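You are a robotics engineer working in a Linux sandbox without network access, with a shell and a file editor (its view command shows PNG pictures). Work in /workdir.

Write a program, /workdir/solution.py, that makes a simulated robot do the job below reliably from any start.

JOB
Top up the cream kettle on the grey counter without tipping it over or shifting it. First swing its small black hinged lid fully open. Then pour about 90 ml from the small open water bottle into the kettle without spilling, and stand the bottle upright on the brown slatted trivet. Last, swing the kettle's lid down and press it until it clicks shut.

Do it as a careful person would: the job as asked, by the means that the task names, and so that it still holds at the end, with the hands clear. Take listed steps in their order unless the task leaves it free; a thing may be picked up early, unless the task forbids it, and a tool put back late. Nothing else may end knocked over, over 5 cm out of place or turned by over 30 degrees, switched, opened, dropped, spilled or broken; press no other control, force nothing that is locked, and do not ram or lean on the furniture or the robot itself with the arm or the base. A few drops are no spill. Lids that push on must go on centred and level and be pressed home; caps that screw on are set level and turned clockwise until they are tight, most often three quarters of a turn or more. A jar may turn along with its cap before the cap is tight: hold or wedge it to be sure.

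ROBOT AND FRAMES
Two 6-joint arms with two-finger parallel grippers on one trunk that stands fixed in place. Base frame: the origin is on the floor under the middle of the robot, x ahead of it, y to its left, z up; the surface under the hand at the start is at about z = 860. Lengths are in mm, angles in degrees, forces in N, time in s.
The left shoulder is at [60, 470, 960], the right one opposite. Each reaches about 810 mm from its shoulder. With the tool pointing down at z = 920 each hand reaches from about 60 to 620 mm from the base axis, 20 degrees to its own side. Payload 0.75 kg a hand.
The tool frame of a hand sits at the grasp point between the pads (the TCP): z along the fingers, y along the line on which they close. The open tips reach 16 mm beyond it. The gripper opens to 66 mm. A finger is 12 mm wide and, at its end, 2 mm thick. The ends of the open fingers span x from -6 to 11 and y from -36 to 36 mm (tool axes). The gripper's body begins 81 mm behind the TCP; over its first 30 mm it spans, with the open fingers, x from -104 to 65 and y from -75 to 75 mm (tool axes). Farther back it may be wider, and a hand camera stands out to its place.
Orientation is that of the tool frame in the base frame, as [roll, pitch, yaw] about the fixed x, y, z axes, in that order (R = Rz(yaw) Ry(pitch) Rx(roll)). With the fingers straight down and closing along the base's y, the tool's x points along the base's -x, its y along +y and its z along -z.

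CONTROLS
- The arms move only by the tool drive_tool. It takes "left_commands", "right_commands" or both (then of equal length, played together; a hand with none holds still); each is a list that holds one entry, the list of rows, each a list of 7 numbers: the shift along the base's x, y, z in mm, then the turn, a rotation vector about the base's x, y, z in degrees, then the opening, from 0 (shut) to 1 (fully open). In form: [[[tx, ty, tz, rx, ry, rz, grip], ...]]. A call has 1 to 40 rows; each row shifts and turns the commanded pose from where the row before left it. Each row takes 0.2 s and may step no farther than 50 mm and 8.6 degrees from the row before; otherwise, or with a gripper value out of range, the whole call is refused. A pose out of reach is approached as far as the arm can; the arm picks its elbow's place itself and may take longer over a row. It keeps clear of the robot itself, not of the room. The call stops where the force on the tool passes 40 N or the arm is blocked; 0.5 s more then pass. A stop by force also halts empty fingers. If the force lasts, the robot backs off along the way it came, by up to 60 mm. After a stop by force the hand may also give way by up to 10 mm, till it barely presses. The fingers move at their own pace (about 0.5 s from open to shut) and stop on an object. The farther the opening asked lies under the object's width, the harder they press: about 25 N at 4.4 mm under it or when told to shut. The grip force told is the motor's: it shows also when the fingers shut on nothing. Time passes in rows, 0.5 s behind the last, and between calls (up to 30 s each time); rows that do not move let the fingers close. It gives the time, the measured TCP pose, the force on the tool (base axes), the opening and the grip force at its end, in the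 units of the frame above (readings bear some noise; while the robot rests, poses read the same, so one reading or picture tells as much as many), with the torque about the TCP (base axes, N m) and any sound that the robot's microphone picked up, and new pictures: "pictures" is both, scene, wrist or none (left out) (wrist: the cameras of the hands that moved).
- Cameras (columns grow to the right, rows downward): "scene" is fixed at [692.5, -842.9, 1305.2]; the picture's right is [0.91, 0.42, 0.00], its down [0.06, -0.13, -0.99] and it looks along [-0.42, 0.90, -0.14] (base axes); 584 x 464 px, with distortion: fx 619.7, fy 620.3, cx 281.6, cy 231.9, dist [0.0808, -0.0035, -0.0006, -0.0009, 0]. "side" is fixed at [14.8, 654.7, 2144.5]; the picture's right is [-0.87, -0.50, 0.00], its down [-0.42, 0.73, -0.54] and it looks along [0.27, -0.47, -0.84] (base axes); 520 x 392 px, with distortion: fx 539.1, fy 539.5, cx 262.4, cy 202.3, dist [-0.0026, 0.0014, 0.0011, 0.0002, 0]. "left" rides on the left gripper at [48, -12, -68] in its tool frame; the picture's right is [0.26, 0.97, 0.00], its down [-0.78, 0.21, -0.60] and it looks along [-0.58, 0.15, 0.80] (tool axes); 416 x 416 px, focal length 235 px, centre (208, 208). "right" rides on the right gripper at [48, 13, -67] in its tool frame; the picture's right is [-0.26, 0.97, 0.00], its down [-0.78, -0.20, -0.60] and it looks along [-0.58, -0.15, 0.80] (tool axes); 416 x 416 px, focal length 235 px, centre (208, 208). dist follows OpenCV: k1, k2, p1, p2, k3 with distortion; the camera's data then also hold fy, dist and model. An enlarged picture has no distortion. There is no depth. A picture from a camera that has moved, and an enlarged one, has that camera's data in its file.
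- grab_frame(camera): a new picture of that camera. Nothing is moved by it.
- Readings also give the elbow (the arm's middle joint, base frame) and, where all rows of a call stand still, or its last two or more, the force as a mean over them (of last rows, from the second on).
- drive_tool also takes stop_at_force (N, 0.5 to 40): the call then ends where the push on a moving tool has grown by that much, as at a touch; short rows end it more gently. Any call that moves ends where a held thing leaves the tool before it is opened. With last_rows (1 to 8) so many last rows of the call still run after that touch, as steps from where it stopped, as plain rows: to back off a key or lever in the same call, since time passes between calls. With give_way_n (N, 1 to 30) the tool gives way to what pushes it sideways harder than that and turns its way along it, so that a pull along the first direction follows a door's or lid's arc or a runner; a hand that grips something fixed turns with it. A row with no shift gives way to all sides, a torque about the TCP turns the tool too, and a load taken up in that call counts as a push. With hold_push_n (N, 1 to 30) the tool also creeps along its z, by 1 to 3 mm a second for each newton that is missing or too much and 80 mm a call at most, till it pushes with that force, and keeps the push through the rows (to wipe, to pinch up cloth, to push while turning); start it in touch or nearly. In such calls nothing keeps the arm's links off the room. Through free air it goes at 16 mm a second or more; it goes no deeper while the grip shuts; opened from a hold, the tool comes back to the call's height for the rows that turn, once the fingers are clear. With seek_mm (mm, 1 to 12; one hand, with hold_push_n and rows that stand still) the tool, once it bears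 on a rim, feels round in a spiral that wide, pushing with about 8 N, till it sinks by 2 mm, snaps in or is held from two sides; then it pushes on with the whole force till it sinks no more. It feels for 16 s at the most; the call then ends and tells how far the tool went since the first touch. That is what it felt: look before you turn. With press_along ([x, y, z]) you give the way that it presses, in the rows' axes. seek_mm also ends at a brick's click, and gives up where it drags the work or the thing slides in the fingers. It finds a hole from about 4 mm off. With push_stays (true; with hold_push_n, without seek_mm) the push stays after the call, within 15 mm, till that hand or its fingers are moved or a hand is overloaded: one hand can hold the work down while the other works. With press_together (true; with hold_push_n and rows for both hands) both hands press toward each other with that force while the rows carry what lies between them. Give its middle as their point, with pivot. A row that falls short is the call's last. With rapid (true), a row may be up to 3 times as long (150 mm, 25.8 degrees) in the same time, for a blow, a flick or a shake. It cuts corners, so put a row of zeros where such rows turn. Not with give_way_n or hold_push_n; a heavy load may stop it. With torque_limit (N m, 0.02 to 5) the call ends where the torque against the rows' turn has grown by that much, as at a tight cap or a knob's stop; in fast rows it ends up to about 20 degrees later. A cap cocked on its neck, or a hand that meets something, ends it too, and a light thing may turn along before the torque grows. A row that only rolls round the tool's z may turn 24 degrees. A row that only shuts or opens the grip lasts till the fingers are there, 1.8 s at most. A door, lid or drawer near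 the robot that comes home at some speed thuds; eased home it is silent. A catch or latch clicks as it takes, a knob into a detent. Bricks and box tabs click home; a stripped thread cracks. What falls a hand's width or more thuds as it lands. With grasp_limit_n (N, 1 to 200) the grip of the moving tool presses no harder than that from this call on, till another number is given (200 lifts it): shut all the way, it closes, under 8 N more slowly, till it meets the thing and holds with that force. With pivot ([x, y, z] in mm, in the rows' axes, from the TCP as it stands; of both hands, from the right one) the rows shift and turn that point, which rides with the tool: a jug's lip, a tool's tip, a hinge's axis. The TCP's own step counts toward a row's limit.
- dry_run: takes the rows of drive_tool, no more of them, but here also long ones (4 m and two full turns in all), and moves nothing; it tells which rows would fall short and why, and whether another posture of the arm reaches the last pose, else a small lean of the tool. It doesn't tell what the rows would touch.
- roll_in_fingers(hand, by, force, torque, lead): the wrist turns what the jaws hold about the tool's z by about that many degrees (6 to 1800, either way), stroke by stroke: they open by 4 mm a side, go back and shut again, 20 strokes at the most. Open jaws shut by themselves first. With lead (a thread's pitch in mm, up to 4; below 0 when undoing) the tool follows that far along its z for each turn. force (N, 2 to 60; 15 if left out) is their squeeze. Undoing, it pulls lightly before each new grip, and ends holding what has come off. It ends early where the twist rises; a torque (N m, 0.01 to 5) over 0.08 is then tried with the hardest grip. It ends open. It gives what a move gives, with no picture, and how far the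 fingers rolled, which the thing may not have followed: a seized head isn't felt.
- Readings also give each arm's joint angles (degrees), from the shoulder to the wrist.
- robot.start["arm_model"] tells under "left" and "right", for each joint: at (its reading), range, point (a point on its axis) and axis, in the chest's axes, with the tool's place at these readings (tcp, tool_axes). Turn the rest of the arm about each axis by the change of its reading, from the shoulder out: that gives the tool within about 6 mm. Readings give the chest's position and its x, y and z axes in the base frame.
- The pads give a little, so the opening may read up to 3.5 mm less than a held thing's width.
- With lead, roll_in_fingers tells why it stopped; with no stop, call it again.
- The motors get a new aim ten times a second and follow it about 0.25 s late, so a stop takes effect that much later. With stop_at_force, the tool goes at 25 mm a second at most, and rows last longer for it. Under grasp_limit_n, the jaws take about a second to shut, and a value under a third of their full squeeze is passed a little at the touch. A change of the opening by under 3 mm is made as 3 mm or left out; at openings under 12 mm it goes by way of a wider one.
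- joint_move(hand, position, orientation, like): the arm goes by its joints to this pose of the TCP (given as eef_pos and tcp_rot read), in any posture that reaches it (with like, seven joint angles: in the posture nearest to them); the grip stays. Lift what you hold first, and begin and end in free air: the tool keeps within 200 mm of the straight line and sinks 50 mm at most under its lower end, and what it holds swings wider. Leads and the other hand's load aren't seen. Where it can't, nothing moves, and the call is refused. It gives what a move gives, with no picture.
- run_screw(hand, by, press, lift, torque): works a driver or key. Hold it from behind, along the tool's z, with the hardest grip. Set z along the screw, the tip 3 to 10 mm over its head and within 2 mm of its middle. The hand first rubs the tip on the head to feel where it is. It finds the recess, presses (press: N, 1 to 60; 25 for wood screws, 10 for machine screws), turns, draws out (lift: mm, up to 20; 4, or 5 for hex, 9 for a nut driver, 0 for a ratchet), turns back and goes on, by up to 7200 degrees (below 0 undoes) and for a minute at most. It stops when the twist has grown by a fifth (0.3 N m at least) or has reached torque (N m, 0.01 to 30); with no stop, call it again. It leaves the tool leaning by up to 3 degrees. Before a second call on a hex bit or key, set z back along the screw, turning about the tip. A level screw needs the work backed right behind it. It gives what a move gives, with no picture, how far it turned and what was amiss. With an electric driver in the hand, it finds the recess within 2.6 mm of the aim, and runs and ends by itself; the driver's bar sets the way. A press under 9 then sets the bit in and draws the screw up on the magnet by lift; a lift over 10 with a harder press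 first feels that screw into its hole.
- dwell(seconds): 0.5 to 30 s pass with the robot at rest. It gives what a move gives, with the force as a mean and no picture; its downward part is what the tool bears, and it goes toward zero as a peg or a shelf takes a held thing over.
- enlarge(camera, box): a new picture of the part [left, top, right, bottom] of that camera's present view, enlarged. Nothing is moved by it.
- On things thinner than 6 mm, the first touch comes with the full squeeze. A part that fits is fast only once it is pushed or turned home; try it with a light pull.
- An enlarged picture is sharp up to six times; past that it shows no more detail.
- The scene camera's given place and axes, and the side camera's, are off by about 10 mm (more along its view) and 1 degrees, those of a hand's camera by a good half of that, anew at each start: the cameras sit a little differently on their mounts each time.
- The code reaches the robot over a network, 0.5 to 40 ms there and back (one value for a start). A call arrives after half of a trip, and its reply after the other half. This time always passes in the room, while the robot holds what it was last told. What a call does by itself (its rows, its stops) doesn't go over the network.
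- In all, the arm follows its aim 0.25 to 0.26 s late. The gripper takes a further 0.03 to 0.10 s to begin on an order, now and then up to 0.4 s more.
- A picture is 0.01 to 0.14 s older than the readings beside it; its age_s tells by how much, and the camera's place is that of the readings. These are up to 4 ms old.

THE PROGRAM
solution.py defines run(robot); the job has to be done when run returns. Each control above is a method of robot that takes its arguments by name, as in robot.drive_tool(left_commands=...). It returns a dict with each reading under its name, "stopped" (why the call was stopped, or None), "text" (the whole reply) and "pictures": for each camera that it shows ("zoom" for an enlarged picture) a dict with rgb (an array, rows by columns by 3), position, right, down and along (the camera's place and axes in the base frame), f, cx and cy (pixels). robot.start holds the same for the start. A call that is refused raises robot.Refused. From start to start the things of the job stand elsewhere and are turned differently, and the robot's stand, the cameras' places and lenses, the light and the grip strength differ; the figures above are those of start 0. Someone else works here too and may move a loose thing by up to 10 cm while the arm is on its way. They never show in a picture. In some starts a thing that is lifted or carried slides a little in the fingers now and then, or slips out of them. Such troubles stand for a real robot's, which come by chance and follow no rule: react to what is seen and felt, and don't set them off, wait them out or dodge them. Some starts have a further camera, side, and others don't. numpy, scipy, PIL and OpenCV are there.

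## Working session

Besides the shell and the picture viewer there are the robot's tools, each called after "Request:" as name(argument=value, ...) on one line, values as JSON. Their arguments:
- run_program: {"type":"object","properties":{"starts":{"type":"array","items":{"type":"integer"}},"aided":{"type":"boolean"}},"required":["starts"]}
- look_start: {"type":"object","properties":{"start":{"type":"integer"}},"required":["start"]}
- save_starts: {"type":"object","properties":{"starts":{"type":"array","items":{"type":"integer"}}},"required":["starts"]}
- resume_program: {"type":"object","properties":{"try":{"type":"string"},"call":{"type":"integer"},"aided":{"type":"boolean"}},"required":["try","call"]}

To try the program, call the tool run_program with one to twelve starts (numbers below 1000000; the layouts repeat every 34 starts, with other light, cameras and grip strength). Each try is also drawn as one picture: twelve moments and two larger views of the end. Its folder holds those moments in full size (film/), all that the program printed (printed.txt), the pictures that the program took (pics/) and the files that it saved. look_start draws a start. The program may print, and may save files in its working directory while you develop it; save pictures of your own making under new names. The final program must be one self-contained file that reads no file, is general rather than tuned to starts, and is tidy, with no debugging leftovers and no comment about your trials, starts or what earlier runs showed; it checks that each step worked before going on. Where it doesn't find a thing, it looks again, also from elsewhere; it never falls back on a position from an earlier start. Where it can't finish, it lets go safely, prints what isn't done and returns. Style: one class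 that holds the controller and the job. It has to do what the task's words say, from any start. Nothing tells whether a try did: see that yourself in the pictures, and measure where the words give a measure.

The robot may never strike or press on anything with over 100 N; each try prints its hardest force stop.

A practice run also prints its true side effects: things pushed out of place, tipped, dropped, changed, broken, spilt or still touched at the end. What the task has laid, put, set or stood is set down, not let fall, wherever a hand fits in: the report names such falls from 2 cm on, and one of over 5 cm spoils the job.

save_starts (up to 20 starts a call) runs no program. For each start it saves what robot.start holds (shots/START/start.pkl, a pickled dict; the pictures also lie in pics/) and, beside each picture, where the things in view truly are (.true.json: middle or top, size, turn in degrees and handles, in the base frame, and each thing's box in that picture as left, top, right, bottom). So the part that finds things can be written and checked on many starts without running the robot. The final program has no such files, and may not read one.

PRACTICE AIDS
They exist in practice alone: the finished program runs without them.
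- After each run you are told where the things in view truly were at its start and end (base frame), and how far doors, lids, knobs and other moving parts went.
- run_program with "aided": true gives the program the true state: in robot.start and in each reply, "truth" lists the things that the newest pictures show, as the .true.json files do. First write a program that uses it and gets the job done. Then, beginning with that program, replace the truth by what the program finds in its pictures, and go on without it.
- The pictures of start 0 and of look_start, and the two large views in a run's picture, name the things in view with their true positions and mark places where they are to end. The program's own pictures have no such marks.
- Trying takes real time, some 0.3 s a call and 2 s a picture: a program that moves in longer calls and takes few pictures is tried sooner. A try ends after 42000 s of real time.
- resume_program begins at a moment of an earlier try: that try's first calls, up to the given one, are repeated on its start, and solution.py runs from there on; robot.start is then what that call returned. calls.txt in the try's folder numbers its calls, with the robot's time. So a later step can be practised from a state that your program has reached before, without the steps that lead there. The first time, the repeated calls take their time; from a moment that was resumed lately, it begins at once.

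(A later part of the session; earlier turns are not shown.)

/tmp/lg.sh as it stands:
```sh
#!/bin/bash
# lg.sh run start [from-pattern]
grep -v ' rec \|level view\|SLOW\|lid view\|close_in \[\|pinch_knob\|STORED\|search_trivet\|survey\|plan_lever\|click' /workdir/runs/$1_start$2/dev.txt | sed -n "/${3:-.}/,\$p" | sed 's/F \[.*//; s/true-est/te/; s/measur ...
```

```bash
cd /workdir; cat src/10_head.py src/30_ctl.py
```

```text
"""Tops up a kettle: opens its lid, pours 90 ml from a bottle, puts the bottle on a trivet, shuts the lid.

All sensing is done with the two hand cameras. Outline models of the fingers, the kettle and the
bottle are fitted to their pictures; the fits place the things and also calibrate the arms.
Lengths are in mm and angles in degrees.
"""
import math
import warnings
from contextlib import suppress
from functools import partial
from itertools import product

import cv2
import numpy as np
from scipy.ndimage import maximum_filter1d
from scipy.spatial.distance import cdist
from scipy.spatial.transform import Rotation

POUR_ML = 90.0
POUR_TOLERANCE = 4.0
POUR_TIME = 12.0                                 # seconds for each helping
FLOW = 0.0025                                    # ml a second, for each squared ml beyond the brim
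MAX_TILT = 103.0
COUNTER_Z = 860.0
CLUTTER_Z = 900.0                                # empty hands keep well above this on their way
UP = np.array([0.0, 0.0, 1.0])

HANDS = ("left", "right")
OTHER = {"left": "right", "right": "left"}
JOINT_SIGN = {"left": np.array([-1, 1, 1, -1, 1, -1.0]), "right": np.ones(6)}
JOINT_LOW = np.array([-170, -100, 20, -168, -100, -168.0])
JOINT_HIGH = np.array([170, 65, 165, 168, 120, 168.0])
UPPER_ARM = np.array([60.0, 0.0, 300.0])
FOREARM = 300.0
HAND_LENGTH = 199.7
SOFTNESS = np.array([1.33, 0.215, 0.25, 5.7, 1.55, 5.7])   # of the joints, degrees per N m
FULL_OPENING = 66.0
PAD_X = 2.6                                      # the pads' middle in the tool frame

# Kettle frame: origin under the body's axis, x toward the handle.
HINGE = np.array([61.8, 0.0, 195.3])
KNOB = np.array([-12.7, 0.0, 219.1])
LID_FRONT = -42.3                                # its straight edge behind the spout
RIM_Z = 196.0
LID_AJAR = 2.8                                   # resting on its catch
LID_OPEN = 82.0
LID_GRIP_OPENING = 42.0
HOOK_OPENING = 58.0
HOOK_COST = 30.0                                 # of swinging the lid by its edge rather than its knob
KNOB_HOLD = np.array([PAD_X, 0.0, 8.5])          # where a pinched knob lies in the tool frame

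# Bottle frame: origin under its axis. Outer radius by height.
BOTTLE_Z = np.array([0.0, 5.0, 127.0, 138.0, 145.0, 160.0, 190.0, 208.0])
BOTTLE_R = np.array([28.0, 31.0, 31.0, 30.2, 28.6, 23.2, 13.5, 13.5])
BOTTLE_WALL = 0.75
LABEL = (31.3, 116.8)                            # radius and height of its lower edge
LIP = (11.0, 208.0)                              # radius and height of the edge that the water runs over
WATER_RADIUS = 30.0
LEVELS = np.arange(4.0, 112.0, 0.25)             # water levels that can be read, below the label
GRIP_HEIGHT = 96.0
BOTTLE_HOLD = np.array([PAD_X, 0.0, -7.0])       # where a held bottle's axis crosses the pads
BOTTLE_SQUEEZE = 20.0
GRIP_PITCHES = (0, 8, 18)
CARRY_HEIGHT = 35.0
TRIVET_TOP = 8.0

WORK_AREA = ((250, -420), (720, 540))

LIGHT, DARK, ORANGE, LINE = range(4)             # what lies on the inner side of an outline


class Trouble(Exception):
    """A step of the job can't be done."""


class Slipped(Exception):
    """The bottle has left the fingers."""


# ---------------------------------------------------------------- geometry

def vec(*values):
    return np.array(values, float)


def unit(v):
    v = np.asarray(v, float)
    return v / np.maximum(np.linalg.norm(v, axis=-1, keepdims=True), 1e-9)


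def dot(a, b):
    return np.sum(np.asarray(a) * b, axis=-1)


def turn(axis, angle):
    """Rotation matrices about a coordinate axis (0, 1 or 2), for one angle or an array of them."""
    angle = np.radians(angle)
    i, j = (axis + 1) % 3, (axis + 2) % 3
    R = np.zeros(np.shape(angle) + (3, 3))
    R[..., axis, axis] = 1
    R[..., i, i] = R[..., j, j] = np.cos(angle)
    R[..., j, i] = np.sin(angle)
    R[..., i, j] = -np.sin(angle)
    return R


def from_rotvec(v):
    return Rotation.from_rotvec(v, degrees=True).as_matrix()


def to_rotvec(R):
    return Rotation.from_matrix(R).as_rotvec(degrees=True)


def apply(R, v):
    return np.einsum("...ij,...j->...i", R, v)


def transpose(R):
    return np.swapaxes(R, -1, -2)


def swing(a, b):
    """The shortest rotation that takes direction a to direction b."""
    axis = np.cross(unit(a), unit(b))
    return from_rotvec(unit(axis) * math.degrees(math.atan2(np.linalg.norm(axis), unit(a) @ unit(b))))


def heading(v):
    return np.degrees(np.arctan2(v[..., 1], v[..., 0]))


def direction(azimuth, elevation=0.0):
    a, e = np.broadcast_arrays(np.radians(azimuth), np.radians(elevation))
    return np.stack([np.cos(a) * np.cos(e), np.sin(a) * np.cos(e), np.sin(e)], -1)


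def wrap(angle):
    return (angle + 180.0) % 360.0 - 180.0


def grid(*axes):
    """All combinations of the given values, one flat array for each axis."""
    return [a.ravel().astype(float) for a in np.meshgrid(*axes, indexing="ij")]


def lid_pose(angle):
    """Rotation and shift that take points of the shut lid to the lid at this angle (kettle frame)."""
    R = turn(1, angle)
    return R, HINGE - apply(R, HINGE)


def lid_top(radius):
    return 206 - 8 * np.minimum(radius / 58, 1) ** 2


def knob_grip(angle, azimuth, lean):
    """Tool axes, and the knob's place, for a pinch that leans from the lid's normal (kettle frame)."""
    R, t = lid_pose(angle)
    return R @ turn(2, azimuth) @ turn(1, 180.0 - lean), apply(R, KNOB) + t


def lever_grip(azimuth):
    """A pinch with the fingers' edges lying on the shut lid: tool axes (kettle frame), the knob's
    place in the tool frame, and how far behind the knob the fingers bear."""
    axes = turn(1, 6.0) @ turn(2, azimuth) @ turn(1, 108.7) @ turn(2, 180.0)
    back, side = grid(np.arange(0, 66, 3), (1, -1))
    edges = np.c_[-2.27 - 0.339 * back, side * (11.4 + 0.088 * back), 16.66 - back]
    hold = vec(PAD_X, 0, -9 if abs(azimuth) < 110 else 1)
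    for _ in range(3):
        P = KNOB + (edges - hold) @ axes.T
        gaps = np.where(np.hypot(P[:, 0], P[:, 1]) < 60, P[:, 2] - lid_top(np.hypot(P[:, 0], P[:, 1])), 99)
        hold[0] += gaps.min() / axes[2, 0]
    return axes, hold, P[gaps.argmin(), 0] - KNOB[0]


def hook_path(start, end, yaw, pitch, side):
    """A way to swing the lid with the open fingers, one above the other. The lower one goes in at the
    spout and bears the lid; the upper one draws the open lid forward. Returns the lid's angles, the lower
    fingertip's places and the tool's axes (kettle frame), and that tip's place in the tool frame."""
    # The lid's angle, the tip's place behind the lid's front edge and above the rim of the shut lid, the tool's pitch.
    keys = [(LID_AJAR, -10, 17, 38), (LID_AJAR, -7, -4, 38), (LID_AJAR, 9, -8, 38), (25, 12, 0, 32)]
    if end > start:
        keys += [(55, 20, 0, pitch - 6), (end - 2.5 - 4 * math.sin(math.radians(abs(yaw))), 28, 0, pitch - 15)]
    else:
        depth = 12 + HOOK_OPENING * math.sin(math.radians(start - pitch))
        keys += [(38, 32, 0, 26), (start - 33, depth - 3, -5, pitch - 13), (start, depth, -5, pitch), (start, depth - 14, -5, pitch)]
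        keys.reverse()
    angles, depths, heights, pitches = np.vstack([keys[:1]] + [np.linspace(a, b, 6)[1:] for a, b in zip(keys, keys[1:])]).T
    R, t = lid_pose(angles)
    tips = apply(R, np.c_[LID_FRONT + depths, 0 * depths, RIM_Z + heights]) + t
    return angles, tips, turn(2, yaw) @ turn(1, 90.0 + pitches) @ turn(2, 90.0 * side), vec(PAD_X, -side * HOOK_OPENING / 2, 16.7)


def bottle_grip(pitch):
    """The bottle's pose in the tool frame, for a tool that points down by pitch."""
    R = turn(1, 90.0 + pitch).T
    return R, BOTTLE_HOLD - GRIP_HEIGHT * R[:, 2]


def pour_poses(opening, azimuth, side, tilts):
    """Poses of the bottle that tilts toward azimuth over the kettle's opening, held from azimuth + side."""
    toward = direction(azimuth)
    back, height = np.interp(tilts, (0, 65), (150, 14)), np.interp(tilts, (0, 30, 60, 80, 95, 110), (160, 135, 80, 46, 32, 26))
    tilted = turn(2, azimuth) @ turn(1, tilts)
    lip = opening - back[..., None] * toward + height[..., None] * UP
    return tilted @ turn(2, side), lip - tilted @ vec(LIP[0], 0, LIP[1])


def water_below(tilt, level=None):
    """Millilitres in the bottle up to a level on its axis; without one, all that it holds at this tilt."""
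    z, (sine, cosine) = np.arange(0.5, LIP[1]), (math.sin(math.radians(tilt)), math.cos(math.radians(tilt)))
    radius = np.interp(z, BOTTLE_Z, BOTTLE_R) - BOTTLE_WALL
    surface = LIP[1] * cosine - LIP[0] * sine if level is None else level * cosine
    u = np.clip((z * cosine - surface) / (radius * sine + 0.3), -1, 1)
    return float((radius ** 2 * (np.arccos(u) - u * np.sqrt(1 - u ** 2))).sum() / 1000)


def pouring_tilt(volume, amount):
    """The tilt at which this amount of the volume runs out in POUR_TIME. The flow goes with the square
    of what the bottle holds beyond its brim."""
    excess = (amount + math.sqrt(amount ** 2 + 4 * amount / (FLOW * POUR_TIME))) / 2
    tilts = np.arange(MAX_TILT, 55, -0.5)
    return float(np.interp(volume - excess, [water_below(tilt) for tilt in tilts], tilts))


# ---------------------------------------------------------------- arm model

def forward(shoulder, q):
    """Tool position and rotation, elbow and wrist for joint angles q (..., 6)."""
    q = np.asarray(q, float)
    base = turn(2, q[..., 0])
    elbow = shoulder + apply(base @ turn(1, q[..., 1]), UPPER_ARM)
    fore = base @ turn(1, q[..., 1] + q[..., 2])
    wrist = elbow + FOREARM * fore[..., 2]
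    R = fore @ turn(2, q[..., 3]) @ turn(1, q[..., 4]) @ turn(2, q[..., 5])
    return wrist + HAND_LENGTH * R[..., 2], R, elbow, wrist


def inverse(shoulder, p, R, branch):
    """Joint angles for tool poses; branch is the sign of the wrist's bend. NaN where out of reach."""
    w = p - HAND_LENGTH * R[..., 2] - shoulder
    d, upper = np.linalg.norm(w, axis=-1), np.linalg.norm(UPPER_ARM)
    crank = math.degrees(math.atan2(UPPER_ARM[0], UPPER_ARM[2]))
    with np.errstate(invalid="ignore"):
        lift = np.degrees(np.arccos((upper ** 2 + d ** 2 - FOREARM ** 2) / (2 * upper * d)))
        bend = np.degrees(np.arccos((d ** 2 - upper ** 2 - FOREARM ** 2) / (2 * upper * FOREARM)))
    q1 = heading(w)
    q2 = np.degrees(np.arctan2(np.hypot(w[..., 0], w[..., 1]), w[..., 2])) - lift - crank
    q3 = bend + crank
    M = transpose(turn(2, q1) @ turn(1, q2 + q3)) @ R
    q4 = np.degrees(np.arctan2(branch * M[..., 1, 2], branch * M[..., 0, 2]))
    q5 = branch * np.degrees(np.arccos(np.clip(M[..., 2, 2], -1, 1)))
    q6 = np.degrees(np.arctan2(branch * M[..., 2, 1], -branch * M[..., 2, 0]))
    return np.stack([q1, q2, q3, q4, q5, q6], -1)


def joint_room(q):
    """How far the joints are from their nearest limit; negative where beyond it or out of reach."""
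    return np.nan_to_num(np.minimum(q - JOINT_LOW, JOINT_HIGH - q).min(-1), nan=-99.0)


def gravity_load(q, payload=0.0):
    """Torque of gravity on each joint, in N m."""
    p, R, elbow, wrist = forward(np.zeros(3), q)
    base = turn(2, q[0])
    fore = base @ turn(1, q[1] + q[2])
    axes = np.array([UP, base[:, 1], base[:, 1], fore[:, 2], (fore @ turn(2, q[3]))[:, 1], R[:, 2]])
    pivots = np.array([0 * UP, 0 * UP, elbow, wrist, wrist, wrist])
    masses = ((0.8, 0.68 * elbow, 1), (0.73, elbow + 0.57 * (wrist - elbow), 2),
              (0.72, wrist + R @ vec(-10, 0, 91), 5), (payload, p, 5))
    return sum(dot(np.cross(centre - pivots, -9.81e-3 * mass * UP), axes) * (np.arange(6) <= last)
               for mass, centre, last in masses)


def hand_spheres(opening):
    """Spheres (x, y, z, radius) in the tool frame that cover the fingers, then the rest of the hand."""
    fingers = []
    for side in (1, -1):
        for back in (1, 12, 24, 38, 52, 66, 80):
            k, y = min(back, 66), opening / 2
            fingers += [(-1 - 0.34 * k, side * (y + 2 + 0.09 * k), 16 - back, 2),
                        (6.5 + 0.24 * k, side * (y + 2 + 0.09 * k), 16 - back, 2),
                        (PAD_X, side * (y + 1 + 0.38 * k), 16 - back, 2)]
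    body = [(x, y, -97, 19) for x in (-13, 13) for y in (-60, -30, 0, 30, 60)]
    body += [(52, -10, -78, 15), (52, 10, -78, 15), (-85, 0, -122, 40), (-42, 0, -130, 26),
             (0, 0, -130, 38), (0, 0, -165, 33), (0, 0, -200, 38)]
    return np.array(fingers, float), np.array(body, float)


def solid_distance(radial, axial):
    """Distance from a cylinder-like solid, given the distances from its wall and from its ends."""
    return np.hypot(np.maximum(radial, 0), np.maximum(axial, 0)) + np.minimum(np.maximum(radial, axial), 0)


def kettle_distance(P):
    """Distance of points in the kettle frame from its body, spout, handle, hinge and switch."""
    x, y, z = np.moveaxis(P, -1, 0)
    parts = [solid_distance(np.hypot(x, y) - (81 - 0.105 * np.clip(z, 0, RIM_Z)), z - RIM_Z - 2),
             solid_distance(np.abs(y) - 11, np.maximum(np.abs(x - 100) - 40, np.abs(z - 108) - 85))]
    for centre, radius in (((-68, 0, 186), 14), ((62, 0, 202), 11), ((50, -85, 20), 28)):
        parts.append(np.linalg.norm(P - centre, axis=-1) - radius)
    return np.minimum.reduce(parts)


def lid_distance(P, angle, knob=True):
    """Distance of points in the kettle frame from the lid at this angle."""
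    R, t = lid_pose(angle)
    P = apply(transpose(R), P - t)
    radius = np.hypot(P[..., 0], P[..., 1])
    d = solid_distance(np.maximum(radius - 59, LID_FRONT - P[..., 0]), np.maximum(P[..., 2] - lid_top(radius), 193 - P[..., 2]))
    return np.minimum(d, np.linalg.norm(P - KNOB + 3 * UP, axis=-1) - 12) if knob else d


def bottle_distance(P):
    """Distance of points in the bottle frame from the bottle."""
    radius = np.maximum(np.interp(P[..., 2], BOTTLE_Z, BOTTLE_R), 17)
    return solid_distance(np.hypot(P[..., 0], P[..., 1]) - radius, np.abs(P[..., 2] - 104) - 104)


def room_distance(P, left):
    """Distance from the counter and from the zones along the walls and beside the work area, which ends at y = left."""
    x, y, z = np.moveaxis(P, -1, 0)
    return np.minimum.reduce([
        z - COUNTER_Z - TRIVET_TOP - 4, 735 - x,
        solid_distance(520 - x, 1440 - z),
        solid_distance(np.maximum(440 - x, left - y), z - 1200),
        solid_distance(np.maximum(300 - x, left + 40 - y), z - 940),
        solid_distance(np.maximum(440 - x, y + 380), z - 985),
        solid_distance(np.hypot(x + 60, y) - 110, z - 2000)])


class KettleJob:
    """The controller for both arms, and the job."""

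    def __init__(self, robot):
        self.robot = robot
        self.reading = dict(robot.start)
        self.random = np.random.default_rng(0)
        self.shoulder, self.command, self.mount, self.lens = {}, {}, {}, {}
        for hand in HANDS:
            self.shoulder[hand] = np.add(robot.start["chest position"], robot.start["arm_model"][hand]["point"][1])
            self.command[hand] = self.motor_angles(hand)
            p, R = self.read_pose(hand)
            picture = robot.start["pictures"][hand]
            axes = Rotation.from_matrix(np.c_[picture["right"], picture["down"], picture["along"]]).as_matrix()
< truncated lines 347-385 >
...d else 0.0

    def joint_error(self, hand, q):
        """True joint angles less the motors' readings: fixed offsets, and yield under load."""
        values = self.calibration[hand]
        return values[:6] + np.r_[0, values[6:11]] * gravity_load(q, self.payload(hand))

    def angles(self, hand):
        q = self.motor_angles(hand)
        return q + self.joint_error(hand, q)

    def pose(self, hand):
        return forward(self.shoulder[hand], self.angles(hand))[:2]

    def solve(self, hand, p, R, branch=None):
        return inverse(self.shoulder[hand], p, R, np.sign(self.angles(hand)[4]) if branch is None else branch)

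    @staticmethod
    def standing(place, height=0.0):
        return turn(2, place[2]), vec(place[0], place[1], COUNTER_Z + height)

    def resting_pose(self, thing):
        place = getattr(self, thing)
        on_trivet = self.trivet is not None and np.linalg.norm((place - self.trivet)[:2]) < 70
        return self.standing(place, TRIVET_TOP * on_trivet)

    # ------------------------------------------------------------ moving

    def lag_band(self, hand, q):
        """By how much soft joints with friction rest beyond their command: after a rise, after a fall."""
        load = gravity_load(q, self.payload(hand))
        sag = vec(0, 0.215, 0.11, 0.6, 0.4, 1.2) * load
        friction = vec(0.12, 0.55, 0.28, 0.15, 0.28, 0.12) + vec(0, 0.115, 0, 0, 0, 0) * np.abs(load)
        return np.array([sag - friction, sag + friction]) + self.lag_trim[hand]

    def send(self, hand, commands, speed, spin, rest=0, **options):
        """Drives the commanded joint angles through commands; speed and spin are per row."""
        points = [self.command[hand]]
        for q in commands:
            p, R = forward(self.shoulder[hand], np.array([points[-1], q]))[:2]
            count = max(np.linalg.norm(p[1] - p[0]) / speed, np.linalg.norm(to_rotvec(R[1] @ R[0].T)) / spin,
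                        np.abs(q - points[-1]).max() / 10, 1)
            points += list(np.linspace(points[-1], q, int(count + 0.8) + 1)[1:])
        points += [points[-1]] * rest
        p, R = forward(self.shoulder[hand], np.array(points))[:2]
        rows = np.c_[np.diff(p, axis=0), to_rotvec(R[1:] @ transpose(R[:-1])),
                     np.full(len(p) - 1, self.opening[hand] / FULL_OPENING)]
        for first in range(0, len(rows), 40):
            stopped = self.call("drive_tool", **{hand + "_commands": [rows[first:first + 40].tolist()]}, **options)["stopped"]
            if stopped:
                break
        self.command[hand] = self.motor_angles(hand) if stopped else points[-1]
        if self.held and self.reading[self.held[0] + "_opening"] < 20:
            raise Slipped
        return stopped

    def follow(self, hand, path, speed=20.0, spin=5.0, rest=0, learn=True, **options):
        """Takes the true joint angles through path, leading each joint by the lag that it will have."""
        start = here = self.motor_angles(hand)
        lag, commands, run = here - self.command[hand], [], np.zeros(6)
        for q in np.atleast_2d(path):
            q = q - self.joint_error(hand, q)
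            band, step = self.lag_band(hand, q), q - here
            wanted = np.where(step > 0, band[0], band[1])
            lag = lag + np.clip(wanted - lag, -8 * np.abs(step), 8 * np.abs(step))
            run = np.where(step * run < 0, step, run + step)
            if not commands:
                commands.append(here - lag)
            commands.append(q - lag)
            here = q
        stopped = self.send(hand, commands, speed, spin, rest, **options)
        if learn and not stopped:
            now = self.motor_angles(hand)
            for j in np.flatnonzero((np.abs(run) > 0.5) & (np.abs(now - start) > 0.3)):
                side = int(run[j] < 0)
                miss = now[j] - self.command[hand][j] - band[side, j]
                self.lag_trim[hand][side, j] = np.clip(self.lag_trim[hand][side, j] + 0.5 * miss, -1, 1)
        return stopped

    def settle(self, hand, q, within=1.0, tries=6):
        """Corrects the arm till the tool is within so many mm of its pose at q; returns what is left."""
        p, R = forward(self.shoulder[hand], q)[:2]
        for attempt in range(tries + 1):
            now_p, now_R = self.pose(hand)
            left = max(np.linalg.norm(p - now_p), 3 * np.linalg.norm(to_rotvec(R @ now_R.T)))
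            if left < within or attempt == tries:
                return left
            now = self.motor_angles(hand)
            error, lag = q - self.angles(hand), now - self.command[hand]
            band = self.lag_band(hand, now)
            slack = np.where(error > 0, np.maximum(lag - band[0], 0), np.minimum(lag - band[1], 0))
            step = (error + np.clip(0.85 * slack, -10 * np.abs(error), 10 * np.abs(error))) * (np.abs(error) > 0.04)
            if self.send(hand, [self.command[hand] + step], 20, 5):
                return left

    def line(self, hand, p, R=None, step=10.0):
        """Joint angles along the straight way from the present pose to p, R."""
        p0, R0 = self.pose(hand)
        twist = to_rotvec((R0 if R is None else R) @ R0.T)
        s = np.linspace(0, 1, int(max(np.linalg.norm(p - p0) / step, np.linalg.norm(twist) / 3)) + 2)[1:, None]
        path = self.solve(hand, p0 + s * (p - p0), from_rotvec(s * twist) @ R0)
        if joint_room(path).min() < -4.5 or np.abs(np.diff(np.vstack([self.angles(hand), path]), axis=0)).max() > 40:
            raise Trouble(f"the {hand} arm can't make a straight move that it needs")
        return path

    def glide(self, hand, p, R=None, speed=12.0, within=None):
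        """A straight move, corrected at its end if within (mm) is given."""
        path = self.line(hand, p, R)
        stopped = self.follow(hand, path, speed)
        if within and not stopped:
            self.settle(hand, path[-1], within)
        return stopped

    def retreat(self, hand, p):
        """A straight move away from things. Friction in a stretched arm may pass for a push, so it goes on."""
        if all(self.glide(hand, p) for _ in range(3)):
            raise Trouble(f"the {hand} hand is caught")

    def bear(self, hand, q, rate, wrench):
        """Commands the angles q, reached in the sense of rate, so that the tool exerts a wrench (N, N m)."""
        p, R = forward(self.shoulder[hand], q + np.vstack([np.zeros(6), 0.01 * np.eye(6)]))[:2]
        J = np.c_[(p[1:] - p[0]) / 1000, np.radians(to_rotvec(R[1:] @ R[0].T))] / math.radians(0.01)
        band = self.lag_band(hand, q)
        lag = band.mean(0) - np.clip(rate / 0.1, -1, 1) * (band[1] - band[0]) / 2
        return self.send(hand, [q - self.joint_error(hand, q) - lag + SOFTNESS * (J @ wrench)], 20, 5)

    def relax(self, hand):
        """Takes the load off the tool, leaving it where it is."""
        q = self.motor_angles(hand)
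        self.send(hand, [q - np.clip(q - self.command[hand], *self.lag_band(hand, q))], 20, 5)

    def set_opening(self, hand, opening, **options):
        self.opening[hand] = opening
        self.send(hand, [self.command[hand]], 20, 5, rest=2, **options)
        return self.reading[hand + "_opening"]

    def jump(self, hand, q, piece):
        """A move by the joints, in pieces so that it keeps to the straight way between the joint angles."""
        start = self.motor_angles(hand)
        goal = q - self.joint_error(hand, q)
        band = self.lag_band(hand, goal)
        goal = goal - np.where(goal > start, band[0], band[1])
        for target in np.linspace(start, goal, int(np.abs(goal - start).max() / piece) + 2)[1:]:
            p, R = forward(self.shoulder[hand], target)[:2]
            with warnings.catch_warnings():
                warnings.simplefilter("ignore")
                orientation = Rotation.from_matrix(R).as_euler("xyz", degrees=True)
            try:
                stopped = self.call("joint_move", hand=hand, position=p.tolist(), orientation=orientation.tolist(),
                                    like=np.insert(target * JOINT_SIGN[hand], 2, 0).tolist())["stopped"]
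            except self.robot.Refused:
                return False
            if stopped:
                self.command[hand] = self.motor_angles(hand)
                return False
            self.command[hand] = target
        return np.abs(self.motor_angles(hand) - goal).max() < 8

    def route(self, start, goal, fits, sample_via, straight=True):
        """Waypoints to goal such that fits(a, b) holds for each leg. Trees of ways grow from both ends."""
        if straight and fits(start, goal):
            return [goal]
        trees = [[start]], [[goal]]
        for attempt in range(700):
            if attempt < 80 or attempt % 3 == 2:
                via = sample_via(start + self.random.uniform() * (goal - start), min(0.3 + attempt / 120, 2.5))
            else:
                tree = trees[attempt % 3]
                via = sample_via(tree[self.random.integers(len(tree))][-1], 1.0)
            if not fits(via, via):
                continue
            links = []
            for tree in trees:
                ways = tree[:1] + sorted(tree[1:], key=lambda way: np.linalg.norm(way[-1] - via))[:2 * (attempt > 60)]
                links.append(next((way for way in ways if fits(way[-1], via)), None))
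                tree += [links[-1] + [via]] if links[-1] else []
            if all(links):
                points, index = links[0] + [via] + links[1][::-1], 0
                while index < len(points) - 2:
                    if len(points) > 3 and fits(points[index], points[index + 2]):
                        del points[index + 1]
                    else:
                        index += 1
                return points[1:]
        return None

    def travel(self, hand, goal, margin=28.0):
        """Takes an empty hand to the joint angles goal, round what is in the way."""
        def fits(a, b):
            path = np.linspace(a, b, int(np.abs(b - a).max() / 3) + 3)
            need = np.minimum.reduce([np.full(len(path), margin)] + [
                room - 1 + 0.5 * np.abs(path - end).max(1) for end, room in zip(ends, rooms)])
            return joint_room(b) >= -4 and (self.clearance(hand, path, floor=CLUTTER_Z) > need).all()

        def sample_via(q, spread):
            return q + spread * self.random.normal(size=6) * vec(25, 20, 25, 40, 30, 40) - vec(0, 10, 0, 0, 0, 0)

        for attempt in range(4 * bool(joint_room(goal) > -4)):
            ends = np.array([self.angles(hand), goal])
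            rooms = self.clearance(hand, ends, floor=CLUTTER_Z)
            waypoints = self.route(*ends, fits, sample_via, attempt < 2)
            if waypoints is None and attempt:
                break
            if waypoints and all(self.jump(hand, q, 25 if attempt else 70) for q in waypoints):
                return True
        return False

    def park(self, hand):
        if np.abs(self.motor_angles(hand) - self.home[hand]).max() > 10 and not self.travel(hand, self.home[hand]):
            raise Trouble(f"the {hand} arm finds no way out")

    # ------------------------------------------------------------ collision model

    def spheres(self, hand, q, opening=None, held=None):
        """Centres (..., n, 3) and radii of spheres round fingers, held bottle, hand and arm; and the
        index at which the hand's own begin."""
        p, R, elbow, wrist = forward(self.shoulder[hand], q)
        fingers, body = hand_spheres(self.opening[hand] if opening is None else opening)
        if held is not None:
            z = vec(40, 60, 80, 100, 120, 138, 155, 172, 186, 198)
            load = np.c_[held[1] + z[:, None] * held[0][:, 2], np.maximum(np.interp(z, BOTTLE_Z, BOTTLE_R) + 1, 17)]
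            fingers = np.vstack([fingers, load])
        local = np.vstack([fingers, body])
        s = np.linspace(0, 0.85, 7)[:, None]
        centres = [p[..., None, :] + local[:, :3] @ transpose(R),
                   elbow[..., None, :] + s * (wrist - elbow)[..., None, :],
                   elbow[..., None, :] + s[1:5] * (self.shoulder[hand] - elbow)[..., None, :]]
        return np.concatenate(centres, -2), np.r_[local[:, 3], np.full(11, 34.0)], len(fingers)

    def obstacle_distance(self, P, skip=(), lid=None):
        left = max([520] + [place[1] + 140 for place in (self.bottle, self.trivet) if place is not None])
        distance = np.full(P.shape[:-1], 999.0) if "room" in skip else room_distance(P, left)
        if "room" not in skip and (self.kettle is None or self.bottle is None and not self.held):
            distance = np.minimum(distance, solid_distance(np.maximum(260 - P[..., 0], np.abs(P[..., 1]) - 440), P[..., 2] - 1085))
        if self.kettle is not None and "kettle" not in skip:
            R, t = self.standing(self.kettle)
            local = (P - t) @ R
            distance = np.minimum(distance, kettle_distance(local))
            angles = [lid] if lid is not None else [self.lid] if self.lid is not None else [LID_AJAR, LID_OPEN]
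            for angle in angles * ("lid" not in skip):
                distance = np.minimum(distance, lid_distance(local, angle))
        if self.bottle is not None and not self.held and "bottle" not in skip:
            distance = np.minimum(distance, bottle_distance(P - self.standing(self.bottle)[1]))
        return distance

    def arm_distance(self, hand, P, loaded=True):
        """Distance of points from an arm as it stands, and from what it holds."""
        held = self.held[1:] if loaded and self.held and self.held[0] == hand else None
        centres, radii, _ = self.spheres(hand, self.angles(hand), None, held)
        chosen = (radii > 10) | (np.arange(len(radii)) % 3 == 0)
        return (cdist(P.reshape(-1, 3), centres[chosen]) - radii[chosen]).min(-1).reshape(P.shape[:-1])

    def clearance(self, hand, q, opening=None, held=None, skip=(), floor=COUNTER_Z):
        """The least gap between an arm at joint angles q (..., 6) and everything else."""
        if held is None and self.held and self.held[0] == hand and "load" not in skip:
            held = self.held[1:]
        centres, radii, body = self.spheres(hand, np.nan_to_num(q), opening, held)
        gaps = np.minimum(self.obstacle_distance(centres, skip), centres[..., 2] - floor) - radii
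        own = centres[..., :-11, :] - self.shoulder[hand]
        base = solid_distance(np.hypot(own[..., 0], own[..., 1]) - 75, own[..., 2] - 60) - radii[:-11]
        links = np.linalg.norm(centres[..., body:-1 - 11, None, :] - centres[..., None, -11:-6, :], axis=-1)
        gap = np.minimum.reduce([gaps.min(-1), base.min(-1), (links - radii[body:-12, None]).min((-1, -2)) - 10])
        if "arm" not in skip:
            apart = self.arm_distance(OTHER[hand], centres[..., ::2, :]) - radii[::2]
            gap = np.minimum(gap, apart.min(-1) - 30)
        return np.where(np.isfinite(q).all(-1), gap, -99.0)
```

```bash
cd /workdir; sed -n 15,58p src/30_ctl.py; /tmp/lg.sh 027 148 | tail -40; tail -5 runs/027_start148/calls.txt | cut -c1-400; cat runs/027_start148/printed.txt | tail -5 | cut -c1-400
```

```text
            picture = robot.start["pictures"][hand]
            axes = Rotation.from_matrix(np.c_[picture["right"], picture["down"], picture["along"]]).as_matrix()
            self.mount[hand] = (R.T @ axes, R.T @ (picture["position"] - p))
            self.lens[hand] = (len(picture["rgb"]), picture["f"], vec(picture["cx"], picture["cy"]))
        self.home = dict(self.command)
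        self.opening = {hand: FULL_OPENING for hand in HANDS}
        self.lag_trim = {hand: np.zeros((2, 6)) for hand in HANDS}
        self.calibration = {hand: np.zeros(14) for hand in HANDS}
        self.sightings, self.places, self.current = [], [], {}
        self.visited = {hand: [] for hand in HANDS}
        self.kettle = self.bottle = self.trivet = None      # x, y and yaw on the counter
        self.lid = 0.0                                      # its angle; None while that is in doubt
        self.held = None                                    # hand, and the bottle's pose in its tool frame
        self.water = []                                     # millilitres in the bottle, at each measuring
        self.tilts = []                                     # of the bottle, at each helping
        self.overview = None                                # the latest view of the counter
        self.heard = ""

    # ------------------------------------------------------------ readings

    def call(self, name, **arguments):
        reply = getattr(self.robot, name)(**arguments)
        self.reading.update(reply)
        self.heard += " ".join(line for line in reply["text"].splitlines() if line.startswith("heard"))
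        return reply

    def read_pose(self, hand):
        R = Rotation.from_euler("xyz", self.reading[hand + "_tcp_rot"], degrees=True).as_matrix()
        return np.array(self.reading[hand + "_eef_pos"], float), R

    def motor_angles(self, hand):
        """The joint readings, refined by the more finely read tool pose."""
        q = np.delete(self.reading[hand + "_joint angles"], 2) * JOINT_SIGN[hand]
        p, R = self.read_pose(hand)
        trial_p, trial_R = forward(self.shoulder[hand], q + np.vstack([np.zeros(6), 0.1 * np.eye(6)]))[:2]
        error = np.c_[(p - trial_p) / 0.3, to_rotvec(R @ transpose(trial_R)) / 0.1]
        J = (error[0] - error[1:]).T / 0.1
        return q + np.linalg.solve(J.T @ J + np.eye(6) / 0.1 ** 2, J.T @ error[0])

    def payload(self, hand):
        return 0.17 if self.held and self.held[0] == hand else 0.0

    def joint_error(self, hand, q):
        """True joint angles less the motors' readings: fixed offsets, and yield under load."""
[92 136] m_lid 2.25 T 2.9  [ 1. -1.  0.] tilt 0
[108 163] pinch_lid right 
[112 168] m_lid 81.00 T 81.8  [ 1.1 -1.5 -1. ] tilt 0
[129 190] m_water True [153.9] 
[129 190] plan_leg 0 1 None
[149 214] pick True ('left', 0) 
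[169 239] REFUSED dwell the controller broke the call off; the robot may have moved
[188 283] put [541.2 409.7   0. ]
189 285.3 s joint_move
190 287.2 s joint_move
191 289.1 s joint_move
192 290.2 s drive_tool
193 291.0 s joint_move
Stopped: the controller broke the call off; the robot may have moved. Not done: pouring and standing the bottle on the trivet; shutting the lid.
```

```bash
cd /workdir; cat src/60_bottle.py src/70_job.py
```

```text
    # ------------------------------------------------------------ handling the bottle

    def holding(self, hand, held, R, t):
        """Joint angles that bring a bottle, held so, to the poses R, t."""
        R = R @ held[0].T
        return self.solve(hand, t - apply(R, held[1]), R, -1)

    def bottle_pose(self):
        if not self.held:
            return self.resting_pose("bottle")
        hand, R, t = self.held
        p, axes = self.pose(hand)
        return axes @ R, axes @ t + p

    def plan_stand(self, hand, held, foot, picking):
        """Cost and heading of the best way for a hand to hold a bottle that stands at foot."""
        headings = heading(foot - self.shoulder[hand]) + np.arange(-110, 111, 5.0)
        R = turn(2, headings)[:, None]
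        way = np.array([(0, 0, 0), (0, 0, 40), (0, 0, 80)] + ([(-55, 0, 64), (-115, 0, 46)] if picking else [(0, 0, 135)]))
        q = self.holding(hand, held, R, foot + apply(R, way))
        good = self.feasible(q)
        if not good.any():
            return math.inf, None
        q, headings = q[good], headings[good]
        gap = self.clearance(hand, q, FULL_OPENING, skip=("bottle", "arm", "load")).min(1)
        cost = np.where(gap > 12, self.strain(q) + 0.1 * np.abs(q[:, 0, 3]) + np.maximum(25 - gap, 0), math.inf)
        return cost.min(), headings[cost.argmin()]

    def pick(self, hand, pitch):
        """Takes the standing bottle. It barely fits between the fingers, so they go round its neck and
        slide down from there."""
        held = bottle_grip(pitch)
        facing = self.plan_stand(hand, held, self.bottle_pose()[1], True)[1]
        self.park(OTHER[hand])
        upright = turn(2, facing)
        axes = upright @ held[0].T
        shift = self.close_in(hand, "bottle", ((GRIP_HEIGHT + 80) * UP, axes, BOTTLE_HOLD, -1), -direction(facing) - 0.3 * UP, (115, 55))
        if shift is None:
            return False
        p = self.standing(self.bottle, GRIP_HEIGHT)[1] + shift - axes @ BOTTLE_HOLD
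        self.glide(hand, p + 80 * UP, axes, 10, 1.5)
        self.glide(hand, p + 45 * UP, axes, 10, 1.0)
        self.glide(hand, p, axes, 8)
        if not 46 < self.set_opening(hand, 0, grasp_limit_n=BOTTLE_SQUEEZE) < 63:
            self.let_go(hand)
            return False
        now, axes = self.pose(hand)
        self.held = (hand, axes.T @ upright, BOTTLE_HOLD - (GRIP_HEIGHT + now[2] - p[2]) * axes.T @ UP)
        self.glide(hand, now + CARRY_HEIGHT * UP, speed=8)
        self.check_hold()
        return True

    def grip_height(self):
        return (BOTTLE_HOLD - self.held[2]) @ self.held[1][:, 2]

    def slide(self):
        """How far the bottle has slid along its axis since the hold was last noted."""
        hand, R, t = self.held
        width = self.reading[hand + "_opening"]
        if width < 46:
            return np.interp(-width / 2 - 2, -BOTTLE_R[2:-1], BOTTLE_Z[2:-1]) - self.grip_height()
        axes, eye = self.mount[hand]
        slides = np.arange(80, 160) - self.grip_height()
        score, slide = slide_in_view(self.snapshot(hand), axes.T @ R, axes.T @ (t - eye), slides)
        return slide if score > 0.35 else 0.0

    def check_hold(self):
        """Looks whether the upright bottle has slid in the fingers, and if so raises it again by as much."""
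        first = self.grip_height()
        for _ in range(3):
            (hand, R, t), slide = self.held, self.slide()
            if abs(slide) < 5:
                break
            self.held = (hand, R, t - slide * R[:, 2])
            if self.bottle_pose()[1][2] < COUNTER_Z + 2:
                raise Slipped
            self.glide(hand, self.pose(hand)[0] + slide * UP, speed=8)
        return self.grip_height() != first

    def let_go(self, hand):
        """Opens the fingers round the standing bottle and leaves it upward."""
        self.new_place("bottle", np.r_[self.bottle_pose()[1][:2], 0])
        self.held = None
        self.relax(hand)
        self.set_opening(hand, FULL_OPENING, grasp_limit_n=200)
        p = self.pose(hand)[0]
        self.retreat(hand, np.maximum(p, (-999, -999, COUNTER_Z + LIP[1] + 35)))

    def carry(self, foot, facing):
        """Takes the held bottle, upright, to foot, round what is in the way, and keeps an eye on the hold.
        Returns whether it got there."""
        hand = self.held[0]

        def joints(places):
            return self.holding(hand, self.held[1:], turn(2, places[:, 3]), places[:, :3])

        def between(a, b):
            return np.linspace(a, b, int(np.abs((b - a) / (14, 14, 14, 4)).max()) + 3)

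        def fits(a, b):
            places = between(a, b)
            q = joints(places)
            if not (joint_room(q).min() > -2 and np.abs(q[:, 4]).min() > 6 and np.abs(np.diff(q, axis=0)).max() < 25):
                return False
            need = np.minimum.reduce([np.full(len(q), 25.0)] + [
                room - 2 + 0.2 * np.abs(places - end).max(1) for end, room in zip(ends, rooms)])
            return (self.clearance(hand, q, FULL_OPENING, skip=("bottle",)) > need).all()

        def sample_via(place, spread):
            via = place + spread * self.random.normal(size=4) * vec(70, 70, 50 * (spread > 0.7), 30)
            return np.maximum(via, (-999, -999, ends[:, 2].min(), -999))

        self.park(OTHER[hand])
        radial = heading(foot - self.shoulder[hand])
        for _ in range(6):
            R, t = self.bottle_pose()
            ends = np.array([np.r_[t, radial + wrap(heading(R[:, 0]) - radial)], np.r_[foot, radial + wrap(facing - radial)]])
            rooms = self.clearance(hand, joints(ends), FULL_OPENING, skip=("bottle",))
            waypoints = self.route(*ends, fits, sample_via)
            if waypoints is None:
                break
            path = joints(np.vstack([between(a, b)[1:] for a, b in zip([ends[0]] + waypoints, waypoints)]))
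            if not any(bool(self.follow(hand, piece, 18, 4)) | self.check_hold()
                       for piece in np.array_split(path, 1 + len(path) // 12)):
                return True
        return False

    def hover(self, foot):
        """Brings the held bottle over foot, ready to be stood there; returns its heading, or None."""
        facing = self.plan_stand(self.held[0], self.held[1:], foot, False)[1]
        return facing if facing is not None and self.carry(foot + CARRY_HEIGHT * UP, facing) else None

    def put(self, foot):
        """Lowers the held bottle at foot till what is under it takes it over, and lets go."""
        hand, facing = self.held[0], self.hover(foot)
        if facing is None:
            return False
        R = turn(2, facing)
        self.follow(hand, self.holding(hand, self.held[1:], R, foot + np.linspace(CARRY_HEIGHT, 22, 4)[:, None] * UP), 10)
        self.check_hold()
        self.settle(hand, self.holding(hand, self.held[1:], R, foot + 20 * UP), 2.0, 3)
        for height in np.arange(16, -25, -3.0):
            q = self.holding(hand, self.held[1:], R, foot + height * UP)
            if self.follow(hand, q, 3, learn=False) and height < 6 or self.bottle_pose()[1][2] - foot[2] > height + 6:
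                break
        self.let_go(hand)
        return True

    # ------------------------------------------------------------ pouring

    def measure_water(self, hand):
        """Reads the water's level in the upright bottle from three or more sides, with a free hand."""
        volumes = np.array([water_below(0, level) for level in LEVELS])
        possible = volumes < min(self.water, default=999) + 9
        profiles = []
        for attempt in range(9):
            R, t = self.bottle_pose()
            ahead = R[:, 0] * bool(self.held)
            if not self.look_at(hand, t + 45 * UP, (250, 320, 400, 500, 620, 750), (14, 22, 30)[attempt % 3] + vec(-3, 3), ("bottle",),
                                novelty=0.6, liking=lambda eye: 25 * unit(eye - t) @ ahead - 0.04 * np.linalg.norm(eye - t, axis=1)):
                continue
            view = self.snapshot(hand, t + 104 * UP, 135)
            fit = self.match(view, "bottle", R, t, 22)
            if fit:
                profiles.append(level_scores(view, fit["R"], fit["t"]) * possible)
                level = agreed_level(profiles)
                if level is not None:
                    self.water.append(water_below(0, level))
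                    return True
        return False

    def missing(self):
        """Millilitres still to be poured, by the last measuring."""
        return POUR_ML - self.water[0] + self.water[-1]

    def poured_enough(self):
        return len(self.water) > len(self.tilts) and self.missing() < POUR_TOLERANCE

    def next_tilt(self):
        """The tilt for the next helping: a cautious one at first, then corrected by what the last one gave."""
        error, share = 0.0, 0.55
        for before, after, tilt in zip(self.water, self.water[1:], self.tilts):
            if tilt is not None:
                error = tilt - pouring_tilt(before, max(before - after, 0.0))
                share = 0.97 if before - after > 12 else max(share, 0.7)
        return min(pouring_tilt(self.water[-1], share * self.missing()) + error, MAX_TILT)

    def plan_pour(self, hand, held):
        """Cost of the best way to pour with a hand, and that way: the aim in the kettle's opening, the
        azimuth and the side."""
        R, t = self.standing(self.kettle)
        offset, azimuth, side = grid((-12, -3, 6), self.kettle[2] + np.arange(-120, 121, 10), (-100, -90, -78, -66, 66, 78, 90, 100))
        aim = t + RIM_Z * UP + offset[:, None] * R[:, 0]
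        tilts = vec(0, 15, 30, 45, 58, 70, 80, 90, 100)
        axes, feet = pour_poses(aim[:, None], azimuth[:, None], side[:, None], tilts)
        q = self.holding(hand, held, axes, feet)
        approach = np.linspace(self.bottle_pose()[1], feet[:, 0], 20)[..., :2]
        detour = 0.03 * np.linalg.norm(approach[-1] - approach[0], axis=1) + 0.25 * np.maximum(
            140 - np.linalg.norm(approach - t[:2], axis=2).min(0), 0)
        good = np.flatnonzero(self.feasible(q))
        if not len(good):
            return math.inf, None
        gap = self.clearance(hand, q[good], FULL_OPENING, held, skip=("bottle", "arm")).min(1)
        cost = np.where(gap > 8, 2 * self.strain(q[good]) + 2 * np.maximum(18 - gap, 0) + (
            0.3 * np.abs(np.abs(side) - 90) + 0.06 * np.abs(wrap(azimuth - self.kettle[2])) + 0.2 * np.abs(offset + 3)
            + 0.05 * np.abs(q[:, -1, 3]) + detour)[good], math.inf)
        best = good[cost.argmin()]
        return cost.min(), (aim[best], azimuth[best], side[best])

    def tilt(self):
        return math.degrees(math.acos(min(self.bottle_pose()[0][2, 2], 1.0)))

    def tip(self, way, end, spin=4.0):
        """Tilts the held bottle along its way over the kettle; returns whether it got there."""
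        for _ in range(2):
            hand, start = self.held[0], self.tilt()
            tilts = np.linspace(start, end, int(abs(end - start) / 3) + 2)[1:]
            path = self.holding(hand, self.held[1:], *pour_poses(*way, tilts))
            if joint_room(path).min() > -4.5 and not self.follow(hand, path, 12, spin):
                return True
        return False

    def pour_helping(self, way, tilt):
        """Tilts the bottle, lets the water run and rights it."""
        hand = self.held[0]
        self.tilts.append(None)
        if self.tip(way, tilt - 28) and abs(self.slide()) < 12 and self.tip(way, tilt - 9) and self.tip(way, tilt - 1, 1.5):
            for _ in range(5):
                left = tilt - self.tilt()
                if left < 0.15:
                    break
                q = self.holding(hand, self.held[1:], *pour_poses(*way, vec(tilt - 0.7 * left, tilt)))
                self.send(hand, [self.command[hand] + q[1] - q[0]], 20, 5)
            self.tilts[-1] = self.tilt()
            self.call("dwell", seconds=POUR_TIME - 2)
        if not any(self.tip(way, 0.0) for _ in range(2)):
            raise Trouble("the arm was held up over the kettle")

    def pour(self):
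        """Pours in helpings, as long as the hold is sound and the level in the held bottle can be read."""
        hand, watcher = self.held[0], OTHER[self.held[0]]
        for _ in range(8):
            way = self.plan_pour(hand, self.held[1:])[1]
            if self.poured_enough() or way is None or self.grip_height() > GRIP_HEIGHT + 25:
                return
            planned, height = self.kettle, self.grip_height()
            if not self.carry(pour_poses(*way, vec(0))[1][0], way[1] + way[2]):
                return
            self.locate(watcher, "kettle")
            self.park(watcher)
            self.check_hold()
            if np.linalg.norm(self.kettle - planned) > 8 or self.grip_height() != height:
                continue
            self.pour_helping(way, self.next_tilt())
            self.check_hold()
            if not self.measure_water(watcher):
                return

    # ------------------------------------------------------------ the bottle's way from hand to hand

    def free_spots(self):
        """Places on the counter between the things, and a cost for what the overview shows at each."""
        xs = self.kettle[0], self.bottle[0], self.trivet[0]
        spots = np.stack(grid(np.arange(min(xs), max(xs) + 30, 30), np.arange(-180, 121, 30), [COUNTER_Z]), -1)
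        free = ((self.obstacle_distance(spots + 100 * UP, ("room", "bottle")) > 75)
                & (np.linalg.norm(spots[:, :2] - self.trivet[:2], axis=1) > 145))
        steps = np.arange(-50, 51, 5)
        uv = pixels(self.overview, to_camera(self.overview, spots[:, None] + np.stack(grid(steps, steps, [0]), -1)))
        grey = np.log(self.overview["images"][0] + 10)
        contrast = np.abs(cv2.GaussianBlur(grey, (0, 0), 1.5) - cv2.GaussianBlur(grey, (0, 0), 6))
        clutter = np.where(in_picture(self.overview, uv), sample(contrast, uv), 0.1).max(1)
        cost = 150 * np.minimum(clutter, 0.2) + 0.02 * np.linalg.norm(spots[:, :2] - self.bottle[:2], axis=1)
        return spots[free], cost[free]

    def plan_leg(self, failed):
        """The next grip on the bottle (hand and pitch), whether to pour with it, and where to stand it.
        Where no one hand does it all, the bottle changes hands on the counter."""
        grips = [(hand, bottle_grip(pitch)) for hand, pitch in product(HANDS, GRIP_PITCHES)]
        spots, clutter = self.free_spots()
        places = np.vstack([self.bottle_pose()[1], spots, self.standing(self.trivet, TRIVET_TOP)[1]])
        take, stand = (np.array([[self.plan_stand(*grip, foot, picking)[0] for foot in places] for grip in grips])
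                       for picking in (True, False))
        take += 25 + 30 * np.bincount(failed, minlength=len(grips))[:, None]
        stand[:, 1:-1] += clutter
        to_finish = np.r_[(take + stand[:, -1:]).min(0)[:-1], 0]
        costs = [take[:, :1] + stand + to_finish]
        if not self.poured_enough():
            pour = np.array([self.plan_pour(*grip)[0] for grip in grips])[:, None]
            to_pour = np.r_[(take + pour + (stand + to_finish).min(1, keepdims=True)).min(0)[:-1], math.inf]
            costs = [take[:, :1] + stand + to_pour, costs[0] + pour]
        pours, grip, place = np.unravel_index(np.argmin(costs), np.shape(costs))
        if np.min(costs) == math.inf:
            raise Trouble("no hand can do it with the bottle where it stands")
        return grip, pours, None if place == len(places) - 1 else places[place]

    def put_on_trivet(self):
        """Stands the held bottle on the trivet, once the free hand has seen that it is still there."""
        for _ in range(3):
            foot = self.standing(self.trivet, TRIVET_TOP)[1]
            if self.hover(foot) is None:
                return False
            self.find_trivet(OTHER[self.held[0]])
            if np.linalg.norm((self.trivet - foot)[:2]) < 20:
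                break
        return self.put(foot)

    def do_leg(self, hand, pitch, pours, spot):
        """Picks, pours and puts as planned; returns whether that went well. If not, the bottle goes back."""
        if not self.pick(hand, pitch):
            return False
        helpings = len(self.tilts)
        if pours:
            self.pour()
        if pours and len(self.tilts) == helpings:
            done = False
        elif spot is None:
            done = self.poured_enough() and self.put_on_trivet()
        else:
            done = self.put(spot)
        if not done and not self.put_aside():
            raise Trouble("the bottle can't be stood anywhere")
        return done

    def put_aside(self):
        """Stands the held bottle where it was taken from, or else on a free spot."""
        spots, cost = self.free_spots()
        return any(self.put(foot) for foot in [self.resting_pose("bottle")[1], *spots[np.argsort(cost)[:4]]])

    def top_up(self):
        self.locate("left", "bottle")
        failed = []
        for _ in range(10):
            if len(self.water) == len(self.tilts) and not any(self.measure_water(hand) for hand in HANDS):
                raise Trouble("the water's level can't be made out")
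            grip, pours, spot = self.plan_leg(failed)
            hand = HANDS[grip // len(GRIP_PITCHES)]
            try:
                if not self.do_leg(hand, GRIP_PITCHES[grip % len(GRIP_PITCHES)], pours, spot):
                    failed.append(grip)
            except Slipped:
                self.let_go(hand)
            self.locate(hand, "bottle")
            self.find_trivet(hand)
            if self.poured_enough() and np.linalg.norm((self.bottle - self.trivet)[:2]) < 30:
                return self.park(hand)
        raise Trouble("the bottle could not be handled")

    # ------------------------------------------------------------ the job

    def withdraw(self):
        """Stands the bottle down if it is held, and takes both hands away."""
        with suppress(Trouble, self.robot.Refused):
            try:
                if self.held:
                    self.put_aside()
            except Slipped:
                self.let_go(self.held[0])
        for hand in HANDS:
            if not (self.held and self.held[0] == hand):
                self.set_opening(hand, FULL_OPENING)
                self.travel(hand, self.home[hand])

    def run(self):
        steps = ((self.survey, "finding the things"), (self.open_lid, "opening the lid"),
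                 (self.top_up, "pouring and standing the bottle on the trivet"), (self.close_lid, "shutting the lid"))
        for index, (step, _) in enumerate(steps):
            try:
                step()
            except (Trouble, self.robot.Refused) as trouble:
                print(f"Stopped: {trouble}. Not done: {'; '.join(name for _, name in steps[index:])}.")
                return self.withdraw()
        print(f"Done: about {POUR_ML - self.missing():.0f} ml poured, bottle on the trivet, lid shut.")


def run(robot):
    KettleJob(robot).run()
```

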